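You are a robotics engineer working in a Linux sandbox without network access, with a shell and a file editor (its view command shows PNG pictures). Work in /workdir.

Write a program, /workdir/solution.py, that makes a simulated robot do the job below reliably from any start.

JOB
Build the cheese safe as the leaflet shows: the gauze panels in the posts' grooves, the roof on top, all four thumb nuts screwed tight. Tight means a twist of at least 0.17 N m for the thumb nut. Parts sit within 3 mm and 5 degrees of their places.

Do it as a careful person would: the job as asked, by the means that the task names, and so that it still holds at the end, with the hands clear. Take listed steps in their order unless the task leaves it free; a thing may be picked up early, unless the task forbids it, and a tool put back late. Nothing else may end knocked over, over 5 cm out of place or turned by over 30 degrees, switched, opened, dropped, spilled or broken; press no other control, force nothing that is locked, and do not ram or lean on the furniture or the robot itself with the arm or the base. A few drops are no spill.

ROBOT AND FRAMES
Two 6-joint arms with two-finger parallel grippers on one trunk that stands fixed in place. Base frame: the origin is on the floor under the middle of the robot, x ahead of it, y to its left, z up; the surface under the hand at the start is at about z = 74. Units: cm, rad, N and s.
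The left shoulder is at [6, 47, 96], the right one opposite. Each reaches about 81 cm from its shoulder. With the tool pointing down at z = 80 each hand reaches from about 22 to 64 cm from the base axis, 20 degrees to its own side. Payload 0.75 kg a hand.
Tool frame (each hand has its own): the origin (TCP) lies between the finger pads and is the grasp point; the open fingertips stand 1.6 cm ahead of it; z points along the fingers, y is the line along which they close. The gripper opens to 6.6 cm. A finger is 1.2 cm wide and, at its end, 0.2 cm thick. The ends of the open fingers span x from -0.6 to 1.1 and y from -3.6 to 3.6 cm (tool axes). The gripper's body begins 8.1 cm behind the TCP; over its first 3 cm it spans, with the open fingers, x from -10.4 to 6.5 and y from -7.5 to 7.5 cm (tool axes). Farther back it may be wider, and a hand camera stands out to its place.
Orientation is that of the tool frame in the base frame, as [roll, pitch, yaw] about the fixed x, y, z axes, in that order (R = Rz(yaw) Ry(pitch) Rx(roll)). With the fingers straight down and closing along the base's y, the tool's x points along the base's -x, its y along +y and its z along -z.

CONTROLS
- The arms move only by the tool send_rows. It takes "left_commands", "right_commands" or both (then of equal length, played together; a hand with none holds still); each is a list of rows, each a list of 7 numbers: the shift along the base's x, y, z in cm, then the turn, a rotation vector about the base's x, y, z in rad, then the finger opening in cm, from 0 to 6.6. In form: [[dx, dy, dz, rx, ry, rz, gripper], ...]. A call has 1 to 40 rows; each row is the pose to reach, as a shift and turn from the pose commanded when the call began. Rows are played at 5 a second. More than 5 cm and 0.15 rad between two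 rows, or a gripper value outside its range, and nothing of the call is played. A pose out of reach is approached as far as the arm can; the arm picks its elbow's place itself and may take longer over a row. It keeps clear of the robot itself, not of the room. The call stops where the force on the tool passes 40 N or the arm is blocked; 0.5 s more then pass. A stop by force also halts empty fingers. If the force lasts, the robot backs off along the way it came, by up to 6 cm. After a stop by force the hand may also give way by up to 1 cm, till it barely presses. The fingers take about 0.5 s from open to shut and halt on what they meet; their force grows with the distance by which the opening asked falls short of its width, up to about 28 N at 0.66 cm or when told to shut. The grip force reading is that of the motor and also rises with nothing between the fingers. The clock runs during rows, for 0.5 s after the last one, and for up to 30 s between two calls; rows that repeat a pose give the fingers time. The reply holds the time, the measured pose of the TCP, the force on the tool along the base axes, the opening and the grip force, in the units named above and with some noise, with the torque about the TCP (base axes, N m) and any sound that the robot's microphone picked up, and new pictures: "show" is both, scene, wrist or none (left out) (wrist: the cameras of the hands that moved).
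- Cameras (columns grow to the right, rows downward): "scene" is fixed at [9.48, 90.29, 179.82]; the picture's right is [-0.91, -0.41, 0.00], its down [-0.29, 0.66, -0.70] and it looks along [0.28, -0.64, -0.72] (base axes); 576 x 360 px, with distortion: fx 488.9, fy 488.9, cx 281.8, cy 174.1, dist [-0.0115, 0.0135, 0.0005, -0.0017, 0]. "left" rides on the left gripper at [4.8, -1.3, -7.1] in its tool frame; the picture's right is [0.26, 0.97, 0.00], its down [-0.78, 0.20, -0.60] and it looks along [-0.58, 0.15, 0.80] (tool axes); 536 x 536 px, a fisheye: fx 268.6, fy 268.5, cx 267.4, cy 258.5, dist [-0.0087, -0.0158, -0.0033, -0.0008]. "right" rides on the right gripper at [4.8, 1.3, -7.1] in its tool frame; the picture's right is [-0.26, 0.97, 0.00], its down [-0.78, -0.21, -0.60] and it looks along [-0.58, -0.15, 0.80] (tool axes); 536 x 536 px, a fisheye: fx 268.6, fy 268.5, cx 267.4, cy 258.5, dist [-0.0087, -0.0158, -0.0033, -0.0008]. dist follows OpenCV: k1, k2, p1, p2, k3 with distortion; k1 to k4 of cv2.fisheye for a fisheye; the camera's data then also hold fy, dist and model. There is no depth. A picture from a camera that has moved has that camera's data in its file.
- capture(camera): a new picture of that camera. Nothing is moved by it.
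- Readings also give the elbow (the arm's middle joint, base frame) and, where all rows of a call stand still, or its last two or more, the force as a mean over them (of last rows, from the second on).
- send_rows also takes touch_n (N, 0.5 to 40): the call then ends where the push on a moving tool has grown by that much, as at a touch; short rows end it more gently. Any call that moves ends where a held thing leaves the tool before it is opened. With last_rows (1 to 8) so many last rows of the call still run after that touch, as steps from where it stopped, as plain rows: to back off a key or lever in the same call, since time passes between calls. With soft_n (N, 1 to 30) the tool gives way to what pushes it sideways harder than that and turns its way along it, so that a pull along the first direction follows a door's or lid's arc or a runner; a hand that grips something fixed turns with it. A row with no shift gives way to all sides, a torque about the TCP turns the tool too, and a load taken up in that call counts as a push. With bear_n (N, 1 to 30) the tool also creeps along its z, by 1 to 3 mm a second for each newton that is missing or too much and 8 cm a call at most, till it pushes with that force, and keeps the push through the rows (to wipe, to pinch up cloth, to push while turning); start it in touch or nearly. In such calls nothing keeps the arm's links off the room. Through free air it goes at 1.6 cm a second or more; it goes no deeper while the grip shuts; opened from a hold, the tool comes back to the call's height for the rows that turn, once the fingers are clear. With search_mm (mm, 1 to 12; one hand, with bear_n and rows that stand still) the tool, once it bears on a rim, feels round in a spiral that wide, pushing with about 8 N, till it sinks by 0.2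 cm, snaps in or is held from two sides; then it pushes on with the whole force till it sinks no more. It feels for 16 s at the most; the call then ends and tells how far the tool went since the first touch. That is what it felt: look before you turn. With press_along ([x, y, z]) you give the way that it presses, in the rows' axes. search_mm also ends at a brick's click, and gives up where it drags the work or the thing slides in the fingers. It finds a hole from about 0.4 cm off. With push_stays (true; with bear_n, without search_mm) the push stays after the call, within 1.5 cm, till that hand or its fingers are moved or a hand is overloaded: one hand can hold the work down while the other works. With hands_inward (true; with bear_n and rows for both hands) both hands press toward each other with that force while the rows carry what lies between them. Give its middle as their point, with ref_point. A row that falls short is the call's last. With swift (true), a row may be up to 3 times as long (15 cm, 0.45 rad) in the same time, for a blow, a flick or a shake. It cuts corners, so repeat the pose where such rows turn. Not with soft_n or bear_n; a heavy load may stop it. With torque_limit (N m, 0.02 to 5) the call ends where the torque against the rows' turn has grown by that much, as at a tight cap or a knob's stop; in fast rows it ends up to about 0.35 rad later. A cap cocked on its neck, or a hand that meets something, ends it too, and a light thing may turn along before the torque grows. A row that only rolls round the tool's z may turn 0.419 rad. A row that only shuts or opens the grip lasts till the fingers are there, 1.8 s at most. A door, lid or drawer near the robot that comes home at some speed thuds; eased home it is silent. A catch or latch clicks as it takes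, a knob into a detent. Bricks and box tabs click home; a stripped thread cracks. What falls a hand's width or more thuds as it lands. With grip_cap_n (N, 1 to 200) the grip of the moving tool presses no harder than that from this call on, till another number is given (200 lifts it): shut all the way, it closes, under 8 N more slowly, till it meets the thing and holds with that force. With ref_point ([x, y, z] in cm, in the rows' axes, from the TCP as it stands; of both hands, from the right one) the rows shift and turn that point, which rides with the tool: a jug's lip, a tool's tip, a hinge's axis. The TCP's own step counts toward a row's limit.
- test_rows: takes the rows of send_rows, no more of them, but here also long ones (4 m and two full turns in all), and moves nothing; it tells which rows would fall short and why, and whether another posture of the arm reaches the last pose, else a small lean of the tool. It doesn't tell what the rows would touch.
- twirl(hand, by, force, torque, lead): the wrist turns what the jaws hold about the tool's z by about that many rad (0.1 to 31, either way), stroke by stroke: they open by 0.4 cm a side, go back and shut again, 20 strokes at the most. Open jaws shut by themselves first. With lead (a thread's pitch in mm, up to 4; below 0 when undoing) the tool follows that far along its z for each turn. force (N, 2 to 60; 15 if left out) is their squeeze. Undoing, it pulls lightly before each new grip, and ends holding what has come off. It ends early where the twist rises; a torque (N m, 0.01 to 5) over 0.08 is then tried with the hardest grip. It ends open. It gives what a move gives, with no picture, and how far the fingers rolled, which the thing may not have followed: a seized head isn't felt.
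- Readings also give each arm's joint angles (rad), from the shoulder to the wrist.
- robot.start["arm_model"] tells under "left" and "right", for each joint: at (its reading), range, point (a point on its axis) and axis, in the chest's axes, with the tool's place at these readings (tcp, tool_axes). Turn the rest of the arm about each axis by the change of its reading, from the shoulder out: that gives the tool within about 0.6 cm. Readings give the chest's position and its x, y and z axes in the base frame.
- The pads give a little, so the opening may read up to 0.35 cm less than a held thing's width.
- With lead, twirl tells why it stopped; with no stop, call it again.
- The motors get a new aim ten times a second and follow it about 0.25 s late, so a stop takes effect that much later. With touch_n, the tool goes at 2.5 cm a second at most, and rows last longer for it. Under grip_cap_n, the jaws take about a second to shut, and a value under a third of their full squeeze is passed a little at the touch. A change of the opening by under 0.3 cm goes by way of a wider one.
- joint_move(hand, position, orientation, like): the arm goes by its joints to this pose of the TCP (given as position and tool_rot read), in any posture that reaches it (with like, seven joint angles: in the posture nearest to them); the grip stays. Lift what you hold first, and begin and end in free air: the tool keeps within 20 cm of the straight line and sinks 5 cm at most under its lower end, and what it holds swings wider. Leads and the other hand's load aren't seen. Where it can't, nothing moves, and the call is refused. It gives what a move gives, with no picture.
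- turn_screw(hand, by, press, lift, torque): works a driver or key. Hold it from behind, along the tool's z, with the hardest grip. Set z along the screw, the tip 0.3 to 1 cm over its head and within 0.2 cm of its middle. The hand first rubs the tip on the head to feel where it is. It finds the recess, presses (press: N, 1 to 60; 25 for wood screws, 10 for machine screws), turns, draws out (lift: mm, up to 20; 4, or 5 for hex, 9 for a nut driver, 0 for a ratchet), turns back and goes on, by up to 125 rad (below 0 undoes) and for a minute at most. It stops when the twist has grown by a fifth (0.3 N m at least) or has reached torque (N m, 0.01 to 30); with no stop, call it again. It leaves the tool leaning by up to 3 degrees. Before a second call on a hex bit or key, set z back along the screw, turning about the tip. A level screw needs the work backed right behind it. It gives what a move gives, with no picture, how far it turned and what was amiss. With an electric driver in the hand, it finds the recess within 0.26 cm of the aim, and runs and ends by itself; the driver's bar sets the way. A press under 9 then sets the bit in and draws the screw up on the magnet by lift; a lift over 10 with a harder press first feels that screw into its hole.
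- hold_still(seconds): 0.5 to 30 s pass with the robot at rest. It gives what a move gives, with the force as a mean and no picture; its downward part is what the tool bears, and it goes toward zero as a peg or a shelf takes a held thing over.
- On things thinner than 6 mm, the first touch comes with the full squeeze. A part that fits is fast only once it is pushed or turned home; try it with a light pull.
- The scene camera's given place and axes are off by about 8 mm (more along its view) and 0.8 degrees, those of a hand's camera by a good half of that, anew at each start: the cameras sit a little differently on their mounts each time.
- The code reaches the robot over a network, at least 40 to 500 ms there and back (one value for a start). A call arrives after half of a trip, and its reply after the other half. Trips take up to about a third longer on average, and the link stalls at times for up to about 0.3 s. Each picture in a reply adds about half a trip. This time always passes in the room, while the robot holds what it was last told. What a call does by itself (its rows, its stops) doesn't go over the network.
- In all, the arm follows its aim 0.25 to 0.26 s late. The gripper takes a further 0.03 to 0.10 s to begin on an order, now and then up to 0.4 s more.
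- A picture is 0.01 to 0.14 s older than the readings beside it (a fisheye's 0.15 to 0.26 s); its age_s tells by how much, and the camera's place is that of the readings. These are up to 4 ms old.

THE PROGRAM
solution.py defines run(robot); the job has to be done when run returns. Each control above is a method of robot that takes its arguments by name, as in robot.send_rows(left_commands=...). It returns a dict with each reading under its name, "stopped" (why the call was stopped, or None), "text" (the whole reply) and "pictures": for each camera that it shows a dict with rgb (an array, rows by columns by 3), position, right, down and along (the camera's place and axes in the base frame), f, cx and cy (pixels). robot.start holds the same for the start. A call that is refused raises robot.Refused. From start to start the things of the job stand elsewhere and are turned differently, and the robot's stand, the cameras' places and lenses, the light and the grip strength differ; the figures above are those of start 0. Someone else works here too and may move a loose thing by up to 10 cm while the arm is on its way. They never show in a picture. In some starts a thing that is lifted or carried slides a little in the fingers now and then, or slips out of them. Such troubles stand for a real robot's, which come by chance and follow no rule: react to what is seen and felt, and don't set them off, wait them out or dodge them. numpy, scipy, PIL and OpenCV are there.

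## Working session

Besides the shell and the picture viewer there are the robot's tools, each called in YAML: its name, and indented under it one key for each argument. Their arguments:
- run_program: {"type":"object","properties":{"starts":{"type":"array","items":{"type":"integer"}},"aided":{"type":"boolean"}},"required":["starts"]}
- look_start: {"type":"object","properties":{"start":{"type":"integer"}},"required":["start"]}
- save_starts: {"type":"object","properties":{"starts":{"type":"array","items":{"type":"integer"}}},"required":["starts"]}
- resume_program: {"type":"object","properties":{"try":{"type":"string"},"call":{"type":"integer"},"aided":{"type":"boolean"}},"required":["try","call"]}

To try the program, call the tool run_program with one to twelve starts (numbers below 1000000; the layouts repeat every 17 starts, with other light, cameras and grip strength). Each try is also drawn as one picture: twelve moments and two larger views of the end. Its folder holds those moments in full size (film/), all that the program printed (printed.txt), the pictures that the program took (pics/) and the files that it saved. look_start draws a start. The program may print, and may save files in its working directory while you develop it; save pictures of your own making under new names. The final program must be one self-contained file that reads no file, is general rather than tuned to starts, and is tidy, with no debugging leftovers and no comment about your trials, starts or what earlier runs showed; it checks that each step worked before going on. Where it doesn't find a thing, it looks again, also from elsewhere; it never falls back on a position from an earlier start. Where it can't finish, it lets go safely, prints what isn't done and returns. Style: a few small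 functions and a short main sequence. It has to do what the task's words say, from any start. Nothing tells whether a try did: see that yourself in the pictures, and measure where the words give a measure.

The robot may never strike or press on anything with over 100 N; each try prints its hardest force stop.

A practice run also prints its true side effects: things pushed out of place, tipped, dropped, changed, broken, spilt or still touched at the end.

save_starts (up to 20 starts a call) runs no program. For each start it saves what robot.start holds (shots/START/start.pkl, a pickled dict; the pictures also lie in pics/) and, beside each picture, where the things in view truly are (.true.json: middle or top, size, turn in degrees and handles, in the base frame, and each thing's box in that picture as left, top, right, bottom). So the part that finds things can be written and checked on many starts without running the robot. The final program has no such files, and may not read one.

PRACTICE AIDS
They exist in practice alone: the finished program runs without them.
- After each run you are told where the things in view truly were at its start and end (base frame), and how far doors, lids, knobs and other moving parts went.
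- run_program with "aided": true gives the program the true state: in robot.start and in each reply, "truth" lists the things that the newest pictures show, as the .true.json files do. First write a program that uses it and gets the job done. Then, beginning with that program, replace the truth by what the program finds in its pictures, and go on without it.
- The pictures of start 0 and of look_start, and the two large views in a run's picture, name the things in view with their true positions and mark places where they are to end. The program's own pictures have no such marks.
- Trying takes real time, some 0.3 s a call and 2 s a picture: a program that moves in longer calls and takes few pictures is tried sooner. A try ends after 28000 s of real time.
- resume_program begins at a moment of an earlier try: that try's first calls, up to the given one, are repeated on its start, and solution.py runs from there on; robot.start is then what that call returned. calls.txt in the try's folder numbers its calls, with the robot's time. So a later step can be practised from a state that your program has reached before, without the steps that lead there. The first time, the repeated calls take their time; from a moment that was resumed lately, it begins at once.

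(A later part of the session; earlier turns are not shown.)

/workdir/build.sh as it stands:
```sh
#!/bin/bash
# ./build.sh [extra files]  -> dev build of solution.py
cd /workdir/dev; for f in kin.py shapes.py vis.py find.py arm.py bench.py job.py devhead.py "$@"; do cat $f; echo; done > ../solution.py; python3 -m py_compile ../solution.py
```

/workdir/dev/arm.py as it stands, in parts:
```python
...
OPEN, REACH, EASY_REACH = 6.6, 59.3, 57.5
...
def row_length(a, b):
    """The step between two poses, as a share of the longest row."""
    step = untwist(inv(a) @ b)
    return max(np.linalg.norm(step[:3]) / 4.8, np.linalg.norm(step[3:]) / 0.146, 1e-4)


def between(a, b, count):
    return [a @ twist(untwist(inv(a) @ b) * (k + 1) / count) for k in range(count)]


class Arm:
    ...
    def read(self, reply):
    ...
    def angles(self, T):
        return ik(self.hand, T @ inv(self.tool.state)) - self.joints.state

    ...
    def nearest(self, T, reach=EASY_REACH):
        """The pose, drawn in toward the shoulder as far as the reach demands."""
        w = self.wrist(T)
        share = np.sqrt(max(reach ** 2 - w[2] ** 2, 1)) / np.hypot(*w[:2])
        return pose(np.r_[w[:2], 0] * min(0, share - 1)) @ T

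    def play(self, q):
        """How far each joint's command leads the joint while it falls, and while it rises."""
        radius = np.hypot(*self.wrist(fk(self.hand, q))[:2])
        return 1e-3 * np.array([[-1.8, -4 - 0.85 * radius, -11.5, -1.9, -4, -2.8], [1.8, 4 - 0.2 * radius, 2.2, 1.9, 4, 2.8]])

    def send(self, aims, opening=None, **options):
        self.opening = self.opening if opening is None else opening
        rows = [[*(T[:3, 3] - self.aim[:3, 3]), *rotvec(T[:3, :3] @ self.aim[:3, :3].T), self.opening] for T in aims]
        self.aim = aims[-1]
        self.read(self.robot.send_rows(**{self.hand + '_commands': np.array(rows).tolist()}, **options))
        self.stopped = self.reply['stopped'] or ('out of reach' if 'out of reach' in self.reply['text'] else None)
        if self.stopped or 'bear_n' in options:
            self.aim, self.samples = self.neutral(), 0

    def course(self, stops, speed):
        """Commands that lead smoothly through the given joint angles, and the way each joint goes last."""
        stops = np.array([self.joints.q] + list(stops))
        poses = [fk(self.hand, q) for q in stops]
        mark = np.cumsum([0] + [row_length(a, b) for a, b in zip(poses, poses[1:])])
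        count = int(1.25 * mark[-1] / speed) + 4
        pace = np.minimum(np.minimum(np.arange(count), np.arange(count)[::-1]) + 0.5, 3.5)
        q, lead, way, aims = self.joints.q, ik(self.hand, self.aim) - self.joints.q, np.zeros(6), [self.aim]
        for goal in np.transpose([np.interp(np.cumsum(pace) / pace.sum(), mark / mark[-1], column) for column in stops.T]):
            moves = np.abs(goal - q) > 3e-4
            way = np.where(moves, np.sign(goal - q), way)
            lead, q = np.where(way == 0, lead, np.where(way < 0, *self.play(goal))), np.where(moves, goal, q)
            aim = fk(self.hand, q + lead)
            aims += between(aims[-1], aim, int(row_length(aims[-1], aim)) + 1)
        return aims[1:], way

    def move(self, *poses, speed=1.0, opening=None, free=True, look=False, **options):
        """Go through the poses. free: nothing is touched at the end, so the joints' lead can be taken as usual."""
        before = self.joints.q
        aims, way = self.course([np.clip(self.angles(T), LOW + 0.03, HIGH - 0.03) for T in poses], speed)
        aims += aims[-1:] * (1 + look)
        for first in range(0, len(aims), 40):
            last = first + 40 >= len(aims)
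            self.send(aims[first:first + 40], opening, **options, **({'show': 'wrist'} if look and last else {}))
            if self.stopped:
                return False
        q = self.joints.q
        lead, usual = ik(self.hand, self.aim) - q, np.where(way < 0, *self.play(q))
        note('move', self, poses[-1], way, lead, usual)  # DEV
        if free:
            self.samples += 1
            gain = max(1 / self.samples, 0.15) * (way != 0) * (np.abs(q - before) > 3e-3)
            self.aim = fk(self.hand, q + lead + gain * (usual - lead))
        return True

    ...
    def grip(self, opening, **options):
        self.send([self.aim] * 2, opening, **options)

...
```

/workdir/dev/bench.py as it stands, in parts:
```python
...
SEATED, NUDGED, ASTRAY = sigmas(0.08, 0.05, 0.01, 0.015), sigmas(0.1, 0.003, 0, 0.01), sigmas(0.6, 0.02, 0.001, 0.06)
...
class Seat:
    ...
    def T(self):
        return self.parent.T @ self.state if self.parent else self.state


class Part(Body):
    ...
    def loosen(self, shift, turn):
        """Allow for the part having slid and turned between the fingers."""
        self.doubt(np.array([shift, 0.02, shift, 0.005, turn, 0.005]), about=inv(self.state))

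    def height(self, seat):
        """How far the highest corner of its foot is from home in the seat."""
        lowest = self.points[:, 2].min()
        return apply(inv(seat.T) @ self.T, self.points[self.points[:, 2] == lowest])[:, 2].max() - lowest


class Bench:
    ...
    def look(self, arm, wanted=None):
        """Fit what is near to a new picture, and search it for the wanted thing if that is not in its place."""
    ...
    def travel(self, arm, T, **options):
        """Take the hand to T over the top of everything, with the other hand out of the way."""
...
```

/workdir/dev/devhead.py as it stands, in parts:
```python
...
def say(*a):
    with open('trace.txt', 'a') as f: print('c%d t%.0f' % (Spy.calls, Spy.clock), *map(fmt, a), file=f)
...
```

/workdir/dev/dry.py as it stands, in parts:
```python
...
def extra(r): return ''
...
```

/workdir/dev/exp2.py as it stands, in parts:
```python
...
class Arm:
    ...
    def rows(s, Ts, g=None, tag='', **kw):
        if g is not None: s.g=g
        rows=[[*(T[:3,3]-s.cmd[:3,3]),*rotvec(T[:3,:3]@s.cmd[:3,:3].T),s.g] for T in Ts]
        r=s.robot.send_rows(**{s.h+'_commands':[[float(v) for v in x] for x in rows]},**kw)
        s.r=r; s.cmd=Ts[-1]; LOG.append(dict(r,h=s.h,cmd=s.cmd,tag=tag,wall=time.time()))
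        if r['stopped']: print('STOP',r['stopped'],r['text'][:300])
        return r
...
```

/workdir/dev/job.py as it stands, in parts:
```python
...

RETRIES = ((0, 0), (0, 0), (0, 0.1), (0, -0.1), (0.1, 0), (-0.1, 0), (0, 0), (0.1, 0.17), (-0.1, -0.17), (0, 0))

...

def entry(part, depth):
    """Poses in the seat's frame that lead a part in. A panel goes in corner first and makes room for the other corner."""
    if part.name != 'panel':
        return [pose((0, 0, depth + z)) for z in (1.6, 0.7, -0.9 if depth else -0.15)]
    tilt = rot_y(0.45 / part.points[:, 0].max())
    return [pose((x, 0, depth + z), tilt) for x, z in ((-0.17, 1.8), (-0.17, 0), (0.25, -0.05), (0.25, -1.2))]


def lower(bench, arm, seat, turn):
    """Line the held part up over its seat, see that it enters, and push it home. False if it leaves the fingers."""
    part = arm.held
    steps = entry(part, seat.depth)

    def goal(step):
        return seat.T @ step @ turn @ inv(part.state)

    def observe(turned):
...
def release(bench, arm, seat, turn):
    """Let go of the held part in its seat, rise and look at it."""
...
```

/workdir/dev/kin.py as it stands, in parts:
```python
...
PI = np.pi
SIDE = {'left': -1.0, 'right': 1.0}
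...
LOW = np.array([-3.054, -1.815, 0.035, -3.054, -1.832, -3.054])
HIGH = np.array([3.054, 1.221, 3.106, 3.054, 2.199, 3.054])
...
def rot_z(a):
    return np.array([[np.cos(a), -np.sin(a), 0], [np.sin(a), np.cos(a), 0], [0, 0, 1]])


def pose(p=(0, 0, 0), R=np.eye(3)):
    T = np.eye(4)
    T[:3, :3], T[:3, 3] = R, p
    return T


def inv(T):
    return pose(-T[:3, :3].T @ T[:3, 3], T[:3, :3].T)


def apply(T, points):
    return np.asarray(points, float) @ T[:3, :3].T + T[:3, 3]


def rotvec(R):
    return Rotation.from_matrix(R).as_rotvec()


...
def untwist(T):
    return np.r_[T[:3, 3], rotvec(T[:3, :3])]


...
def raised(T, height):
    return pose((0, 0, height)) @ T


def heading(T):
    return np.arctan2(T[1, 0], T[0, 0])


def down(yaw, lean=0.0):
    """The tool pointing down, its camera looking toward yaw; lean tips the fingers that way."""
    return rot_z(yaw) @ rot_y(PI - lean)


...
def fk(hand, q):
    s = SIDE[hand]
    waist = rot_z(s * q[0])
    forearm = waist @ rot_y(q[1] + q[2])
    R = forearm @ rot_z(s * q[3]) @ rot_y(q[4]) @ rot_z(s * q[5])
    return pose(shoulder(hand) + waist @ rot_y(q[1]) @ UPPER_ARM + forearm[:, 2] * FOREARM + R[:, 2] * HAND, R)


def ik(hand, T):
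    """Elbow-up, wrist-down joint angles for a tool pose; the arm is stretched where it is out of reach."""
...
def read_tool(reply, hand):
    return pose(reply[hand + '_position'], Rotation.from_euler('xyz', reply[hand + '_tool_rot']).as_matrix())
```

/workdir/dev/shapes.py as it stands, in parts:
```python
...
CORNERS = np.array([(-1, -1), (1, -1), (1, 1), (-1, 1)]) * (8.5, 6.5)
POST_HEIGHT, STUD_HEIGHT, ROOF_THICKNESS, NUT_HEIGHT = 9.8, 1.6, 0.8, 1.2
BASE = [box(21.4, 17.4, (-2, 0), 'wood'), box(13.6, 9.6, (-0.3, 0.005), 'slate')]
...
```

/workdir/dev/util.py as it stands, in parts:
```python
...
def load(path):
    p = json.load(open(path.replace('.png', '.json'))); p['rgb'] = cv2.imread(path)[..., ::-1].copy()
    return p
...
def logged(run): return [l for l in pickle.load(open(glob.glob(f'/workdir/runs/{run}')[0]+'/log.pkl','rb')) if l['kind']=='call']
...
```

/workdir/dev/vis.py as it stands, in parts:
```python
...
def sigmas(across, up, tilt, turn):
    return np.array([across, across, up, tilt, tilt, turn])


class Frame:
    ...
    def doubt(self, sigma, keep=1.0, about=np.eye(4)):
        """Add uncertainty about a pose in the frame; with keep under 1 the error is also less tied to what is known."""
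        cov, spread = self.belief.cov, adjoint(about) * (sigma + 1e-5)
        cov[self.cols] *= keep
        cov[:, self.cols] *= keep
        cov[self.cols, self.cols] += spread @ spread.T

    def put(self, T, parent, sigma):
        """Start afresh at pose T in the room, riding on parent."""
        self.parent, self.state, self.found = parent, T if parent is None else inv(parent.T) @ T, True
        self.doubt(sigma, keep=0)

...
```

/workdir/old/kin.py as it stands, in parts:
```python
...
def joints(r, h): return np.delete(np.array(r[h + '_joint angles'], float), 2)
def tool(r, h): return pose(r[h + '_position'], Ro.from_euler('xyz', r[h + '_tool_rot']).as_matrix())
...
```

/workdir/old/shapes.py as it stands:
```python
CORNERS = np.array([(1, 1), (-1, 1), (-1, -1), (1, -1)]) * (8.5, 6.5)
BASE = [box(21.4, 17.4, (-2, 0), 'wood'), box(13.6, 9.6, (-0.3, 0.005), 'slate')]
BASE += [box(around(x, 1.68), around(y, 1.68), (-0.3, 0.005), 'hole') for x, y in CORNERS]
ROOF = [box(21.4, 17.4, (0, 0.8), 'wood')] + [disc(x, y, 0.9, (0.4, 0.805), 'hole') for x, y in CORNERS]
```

```bash
cd /workdir; cat runs/020_start60/printed.txt; cat > dev/t19.py <<'E'
exec(open('/workdir/dev/util.py').read())
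L=logged(sys.argv[1]); t=0; rows=[]
for i,l in enumerate(L):
    r=l['reply']; n=len(l['kw'].get('left_commands') or l['kw'].get('right_commands') or [])
    rows.append((i+1,n,r['clock']-t,len(r.get('pictures') or {}),l['real'])); t=r['clock']
a=np.array(rows)
ed=[int(x) for x in sys.argv[2:]]
for lo,hi in zip([0]+ed,ed):
    s=a[lo:hi]; c=np.linalg.lstsq(np.c_[np.ones(len(s)),s[:,2],s[:,3]],s[:,4],rcond=None)[0]
    print(lo,hi,'rows %d robot %.0f pics %d real %.0f'%tuple(s[:,1:].sum(0)),'per call/robot s/pic',c)
E
python3 dev/t19.py 020_start60 8 45 85 97 129 160; nproc; top -bn1 | head -12
```

```text
calls 161 clock 562 real 1170 in calls 1078
0 8 rows 127 robot 42 pics 6 real 63 per call/robot s/pic [-0.009  1.176  2.342]
8 45 rows 383 robot 127 pics 20 real 220 per call/robot s/pic [0.192 1.4   1.76 ]
45 85 rows 399 robot 141 pics 24 real 246 per call/robot s/pic [1.404 0.911 2.554]
85 97 rows 103 robot 38 pics 8 real 67 per call/robot s/pic [0.915 1.208 1.379]
97 129 rows 253 robot 88 pics 18 real 211 per call/robot s/pic [0.475 1.729 2.423]
129 160 rows 446 robot 122 pics 19 real 266 per call/robot s/pic [0.422 1.685 2.471]
2
top - 23:05:51 up  4:58,  0 users,  load average: 0.16, 0.04, 0.01
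Tasks: 72 total, 1 running, 71 sleep, 0 d-sleep, 0 stopped, 0 zombie
%Cpu(s):  2.3 us,  2.3 sy,  0.0 ni, 95.3 id,  0.0 wa,  0.0 hi,  0.0 si,  0.0 st 
MiB Mem :   3987.2 total,   3527.5 free,    326.7 used,    352.1 buff/cache     
MiB Swap:      0.0 total,      0.0 free,      0.0 used.   3660.5 avail Mem 

  PID USER      PR  NI    VIRT    RES    SHR S  %CPU  %MEM     TIME+ COMMAND
    1 root      10 -10   63248  11780   9244 S   0.0   0.3   0:22.80 process_a+
    2 root      20   0       0      0      0 S   0.0   0.0   0:00.01 kthreadd
    3 root      20   0       0      0      0 S   0.0   0.0   0:00.00 pool_work+
    4 root       0 -20       0      0      0 I   0.0   0.0   0:00.00 kworker/R+
    5 root       0 -20       0      0      0 I   0.0   0.0   0:00.00 kworker/R+
```

```bash
cd /workdir; cp -r dev old/dev_2300; python3 - <<'E'
import re
p='dev/arm.py'; s=open(p).read()
s=s.replace('''        self.opening = self.opening if opening is None else opening
        rows = [[*(T[:3, 3] - self.aim[:3, 3]), *rotvec(T[:3, :3] @ self.aim[:3, :3].T), self.opening] for T in aims]
        self.aim = aims[-1]
''','''        openings = np.broadcast_to(self.opening if opening is None else opening, len(aims))
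        rows = [[*(T[:3, 3] - self.aim[:3, 3]), *rotvec(T[:3, :3] @ self.aim[:3, :3].T), o] for T, o in zip(aims, openings)]
        self.aim, self.opening = aims[-1], openings[-1]
''')
a=s.index('    def course('); b=s.index("        aims += aims[-1:] * (1 + look)")
s=s[:a]+'''    def paced(self, stops, speed):
        """Joint angles, row by row, that pass through the stops and start and end gently."""
        poses = [fk(self.hand, q) for q in stops]
        mark = np.cumsum([0] + [row_length(a, b) for a, b in zip(poses, poses[1:])])
        count = int(1.25 * mark[-1] / speed) + 4
        pace = np.minimum(np.minimum(np.arange(count), np.arange(count)[::-1]) + 0.5, 3.5)
        return np.transpose([np.interp(np.cumsum(pace) / pace.sum(), mark / mark[-1], column) for column in stops.T])

    def course(self, goals):
        """Commands that lead the joints through the given angles, and the way each joint goes last."""
        q, lead, way, aims = self.joints.q, ik(self.hand, self.aim) - self.joints.q, np.zeros(6), [self.aim]
        for goal in goals:
            moves = np.abs(goal - q) > 3e-4
            way = np.where(moves, np.sign(goal - q), way)
            lead, q = np.where(way == 0, lead, np.where(way < 0, *self.play(goal))), np.where(moves, goal, q)
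            aim = fk(self.hand, q + lead)
            aims += between(aims[-1], aim, int(row_length(aims[-1], aim)) + 1)
        return aims[1:], way

    def move(self, *poses, speed=1.0, opening=None, free=True, look=False, halts=False, **options):
        """Go through the poses. free: nothing is touched at the end, so the joints' lead can be taken as usual."""
        before = self.joints.q
        stops = np.array([before] + [np.clip(self.angles(T), LOW + 0.03, HIGH - 0.03) for T in poses])
        legs = [stops[k:k + 2] for k in range(len(poses))] if halts else [stops]
        aims, way = self.course(np.concatenate([self.paced(leg, speed) for leg in legs]))
'''+s[b:]
open(p,'w').write(s)
p='dev/shapes.py'; s=open(p).read()
s=s.replace("9.8, 1.6, 0.8, 1.2","9.8, 1.6, 1.0, 1.2")
open(p,'w').write(s)
p='dev/job.py'; s=open(p).read()
a=s.index('def entry('); b=s.index('def lower(')
s=s[:a]+'''def entry(part, depth):
    """Poses in the seat's frame that lead a part in. A panel sinks between the posts at a slant; then each end in turn
    tips its post back a little and sweeps across it, so that the groove drops over the edge."""
    if part.name != 'panel':
        return [pose((0, 0, depth + z)) for z in (1.6, 0.7, -0.9 if depth else -0.15)]
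    return [pose((x, -(first + second) / 2, depth + z), rot_z((second - first) / np.ptp(part.points[:, 0])))
            for x, first, second, z in LATCHING]


'''+s[b:]
s=s.replace('''RETRIES = (''','''# A panel's shift along its side, how far its first and its second end are outside their grooves, and its height.
LATCHING = ((-0.8, 0.3, 2.1, 1.5), (-0.8, 0.3, 2.1, -0.8), (0, 0.3, 2.1, -0.8), (0, -0.35, 1.9, -0.8), (0.8, 0.1, 1.9, -0.8),
            (0.8, 0, 0.3, -0.8), (0, 0, 0.3, -0.8), (0, 0, -0.35, -0.8), (0, 0, 0, -1.6))
RETRIES = (''')
open(p,'w').write(s)
E
grep -n "roof" dev/shapes.py; python3 - <<'E'
import json
for t in json.load(open('/workdir/shots/0/pics/000_scene.true.json'))['things']:
    if 'roof' in t['name'] or 'nut' in t['name'] or 'post' in t['name']: print(t)
E
```

```text
{'name': 'corner post', 'centre': [60.2, 42.2, 81.0], 'size': [2.4, 2.4, 12.7], 'yaw': -70.0, 'tilt': 0, 'foot_top_z': [74.7, 87.4], 'box': [167, 253, 187, 285]}
{'name': 'corner post', 'centre': [62.2, 37.1, 81.0], 'size': [2.4, 2.4, 12.7], 'yaw': -70.0, 'tilt': 0, 'foot_top_z': [74.7, 87.4], 'box': [173, 235, 191, 266]}
{'name': 'corner post', 'centre': [64.1, 31.9, 81.0], 'size': [2.4, 2.4, 12.7], 'yaw': -70.0, 'tilt': 0, 'foot_top_z': [74.7, 87.4], 'box': [177, 216, 195, 248]}
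{'name': 'corner post', 'centre': [66.0, 26.8, 81.0], 'size': [2.4, 2.4, 12.7], 'yaw': -70.0, 'tilt': 0, 'foot_top_z': [74.7, 87.4], 'box': [182, 199, 198, 231]}
{'name': 'cheese safe roof', 'centre': [47.3, -25.9, 75.9], 'size': [21.4, 17.4, 3.8], 'yaw': -89.0, 'tilt': 0, 'foot_top_z': [74.0, 77.8], 'box': [311, 105, 363, 143]}
{'name': 'thumb nut', 'centre': [59.4, -44.6, 74.6], 'size': [2.5, 2.5, 1.2], 'yaw': 158.0, 'tilt': 0, 'foot_top_z': [74.0, 75.2], 'box': [310, 87, 317, 93]}
{'name': 'thumb nut', 'centre': [69.2, -36.6, 74.6], 'size': [2.5, 2.5, 1.2], 'yaw': 56.0, 'tilt': 0, 'foot_top_z': [74.0, 75.2], 'box': [276, 93, 283, 100]}
{'name': 'thumb nut', 'centre': [60.8, -26.6, 74.6], 'size': [2.5, 2.5, 1.2], 'yaw': 90.0, 'tilt': 0, 'foot_top_z': [74.0, 75.2]}
{'name': 'thumb nut', 'centre': [66.4, -17.0, 74.6], 'size': [2.5, 2.5, 1.2], 'yaw': 175.0, 'tilt': 0, 'foot_top_z': [74.0, 75.2]}
{'name': 'post holder', 'centre': [63.1, 34.5, 75.0], 'size': [22.0, 5.6, 2.0], 'yaw': -70.0, 'tilt': 0, 'foot_top_z': [74.0, 76.0], 'box': [167, 220, 206, 295]}
```

```bash
cd /workdir; cat > dev/x3.py <<'E'
RESUME='/workdir/runs/020_start60/state045.pkl'
def place_base(bench): pass
def tr(arm, word, near=None, r=3):
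    return [(x['centre'], x['yaw'], x['tilt']) for x in arm.reply.get('truth') or [] if word in x['name'] and (near is None or np.hypot(*(np.array(x['centre']) - near)[:2]) < r)]
old_lower = lower
def lower(bench, arm, seat, turn):
    part = arm.held
    if part.name != 'panel': return old_lower(bench, arm, seat, turn)
    steps = entry(part, seat.depth)
    goal = lambda step: seat.T @ step @ turn @ inv(part.state)
    posts = sorted(bench.posts, key=lambda p: np.linalg.norm((p.T - seat.T)[:3, 3]))[:2]
    def observe(tag):
        part.loosen(0.05, 0.04)
        for p in posts: p.doubt(sigmas(0, 0, 0.04, 0.02))
        arm.send([arm.aim], show='wrist') if not arm.reply.get('pictures') else None
        truth = tr(arm, 'panel', seat.T[:3, 3], 4), tr(arm, 'post', seat.T[:3, 3], 10)
        bench.look(arm, seat.parent)
        tops = [apply(inv(seat.T) @ p.T, (0, 0, 9.8)) for p in posts]
        say(tag, untwist(inv(seat.T) @ part.T @ inv(turn)), 'lean %.1f' % np.degrees(np.arccos(-part.state[2, 2])), 'spread %.2f' % (abs(tops[0][0] - tops[1][0]) - 2 * round(abs(tops[0][0]) - .5) - 1), np.round(tops, 2)[:, :2].tolist(), ['%.2f' % p.score for p in posts], arm.reply[arm.hand + '_contact_force'], truth)
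        for p in posts: p.put(p.seat.T, p.seat.parent, SEATED)
    bench.travel(arm, arm.nearest(goal(steps[0]), REACH - 0.5), look=True)
    for x, y, n in ((0, 0.18, 9), (0, -0.18, 9), (0, 0, 7), (0, 0, 9)):
        observe('hover')
        arm.move(*[goal(pose((x, y, 0)) @ s) for s in steps[:n]], speed=0.3, free=False, look=True, halts=True)
        observe('latch %.2f %d' % (y, n))
        if (y, n) != (0, 9):
            arm.move(raised(arm.tool.T, (seat.T @ steps[0] - part.T)[2, 3]), goal(steps[0]), speed=0.6, look=True, halts=True)
    arm.move(*[goal(pose((0, 0, z))) for z in np.linspace(steps[-1][2, 3], -0.35, 5)[1:]], speed=0.35, free=False, look=True)
    observe('home')
    return True

def rolled(arm, start, end, step=0.41):
    angle = end - SIDE[arm.hand] * ik(arm.hand, start)[5]
    return [start @ pose(R=rot_z(a)) for a in np.linspace(0, angle, int(abs(angle) / step) + 2)]
def report(tag, bench, arm, seat):
    r = arm.reply
    say(tag, 'tz %.2f' % (-read_tool(r, arm.hand)[:3, 2] @ r[arm.hand + '_wrist_torque']), 'q6 %.3f' % arm.joints.q[5], 'lead6 %.0f' % (1e3 * (ik(arm.hand, arm.aim) - arm.joints.q)[5]),
        'gap', arm.gap, r[arm.hand + '_grip_force'], 'tool', apply(inv(seat.T), arm.tool.T[:3, 3]), r[arm.hand + '_contact_force'], tr(arm, 'nut', seat.T[:3, 3], 2), tr(arm, 'roof'), extra(r)[:100])
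COUNT = [0]
def tighten(bench, arm, seat, turn):
    COUNT[0] += 1
    cap, limit = ((8, 0.12), (200, 0.15), (14, 0.15), (8, 0.12))[COUNT[0] - 1]
    arm.send(rolled(arm, arm.aim, 2.85), torque_limit=0.25); report('first', bench, arm, seat)
    arm.grip(3.4)
    T = arm.tool.T.copy(); T[:3, 3] = seat.T[:3, 3] + (0, 0, 1.5); T[:3, :3] = down(heading(T) + PI)
    def back(to, cap):
        q = arm.angles(T); q[5] = arm.joints.q[5]
        aims = [arm.aim] + rolled(arm, fk(arm.hand, q + np.mean(arm.play(q), 0)), to)
        arm.send(aims + aims[-1:], [3.4] * len(aims) + [0], grip_cap_n=cap); report('back', bench, arm, seat)
    try:
        for k in range(9):
            back(-2.85, cap)
            arm.send(rolled(arm, arm.aim, 2.85), torque_limit=limit, show='wrist'); report('fwd', bench, arm, seat)
            if arm.stopped: break
        back(1.0, 200)
        if COUNT[0] in (1, 4):
            for k in range(14 if COUNT[0] == 1 else 24):
                a = arm.aim @ pose(R=rot_z(0.06)); arm.send([a] * 3, show='wrist'); report('step', bench, arm, seat)
                tz = abs(arm.reply[arm.hand + '_wrist_torque'][2])
                if COUNT[0] == 1 and tz > 0.33: break
        else:
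            arm.send(rolled(arm, arm.aim, 2.8, 0.05), torque_limit=0.25, show='wrist'); report('final', bench, arm, seat)
            arm.send(rolled(arm, arm.aim, 2.8, 0.05), torque_limit=0.15, show='wrist'); report('final2', bench, arm, seat)
    except arm.robot.Refused as e: say('refused', e)
    release(bench, arm, seat, raised(turn, ROOF_THICKNESS - STUD_HEIGHT)); report('released', bench, arm, seat)
E
./build.sh x3.py; sed -n 44,47p runs/020_start60/calls.txt | cut -c1-200
```

```text
44 166.4 s send_rows
45 168.7 s send_rows
46 174.8 s send_rows
47 178.4 s send_rows
```

resume_program:
  try: "020_start60"
  call: 45
  aided: true

```text
start 60: the program ran to its end; ended at 768 s after 166 calls; force stops 0; side effects: cs nut3 is still touched; picture: runs/021_start60/film.png
truly, at the start (base frame, cm): cheese safe base middle [38.7, 16.8, 75.0], turned -174.0 degrees; corner post middle [50.5, 47.4, 81.0], turned -92.0 degrees; corner post middle [50.3, 41.9, 81.0], turned -92.0 degrees; corner post middle [50.1, 36.4, 81.0], turned -92.0 degrees; corner post middle [49.9, 30.9, 81.0], turned -92.0 degrees; short gauze panel middle [25.9, 39.6, 79.3], turned -88.0 degrees; long gauze panel middle [30.7, 39.8, 79.3], turned -88.0 degrees; short gauze panel middle [35.5, 40.0, 79.3], turned -88.0 degrees; long gauze panel middle [40.3, 40.1, 79.3], turned -88.0 degrees; cheese safe roof middle [29.5, -15.1, 75.9], turned -98.0 degrees; thumb nut middle [56.0, -10.3, 74.6], turned -16.0 degrees; thumb nut middle [50.7, -33.1, 74.6], turned 157.0 degrees; thumb nut middle [53.2, -5.0, 74.6], turned 65.0 degrees; thumb nut middle [43.5, -5.9, 74.6], turned 90.0 degrees; panel holder middle [33.1, 39.9, 75.1], turned -88.0 degrees; post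 holder middle [50.2, 39.1, 75.0], turned -92.0 degrees
truly, at the end (base frame, cm): cheese safe base middle [38.2, 17.0, 75.0], turned -175.0 degrees; corner post middle [47.3, 10.6, 81.2], turned 93.0 degrees; corner post middle [46.1, 24.3, 81.1], turned -175.0 degrees; corner post middle [29.2, 22.8, 81.0], turned -85.0 degrees; corner post middle [30.3, 9.3, 81.1], turned 5.0 degrees; short gauze panel middle [46.7, 17.7, 81.0], turned -85.0 degrees; long gauze panel middle [38.8, 9.9, 80.9], turned 5.0 degrees; short gauze panel middle [29.8, 16.3, 81.0], turned -85.0 degrees; long gauze panel middle [37.7, 23.5, 80.8], turned 5.0 degrees; cheese safe roof middle [38.3, 15.6, 88.5], turned 5.0 degrees; thumb nut middle [56.0, -10.3, 74.6], turned -16.0 degrees; thumb nut middle [50.7, -33.1, 74.6], turned 157.0 degrees; thumb nut middle [47.4, 10.0, 87.5], turned -52.0 degrees; thumb nut middle [27.2, 45.2, 99.8], turned 156.0 degrees; panel holder middle [33.1, 39.9, 75.1], turned -88.0 degrees; post holder middle [50.1, 39.2, 75.0], turned -93.0 degrees
Not done: the nut does not go into its place
calls 166 clock 768 real 1075 in calls 1002
```

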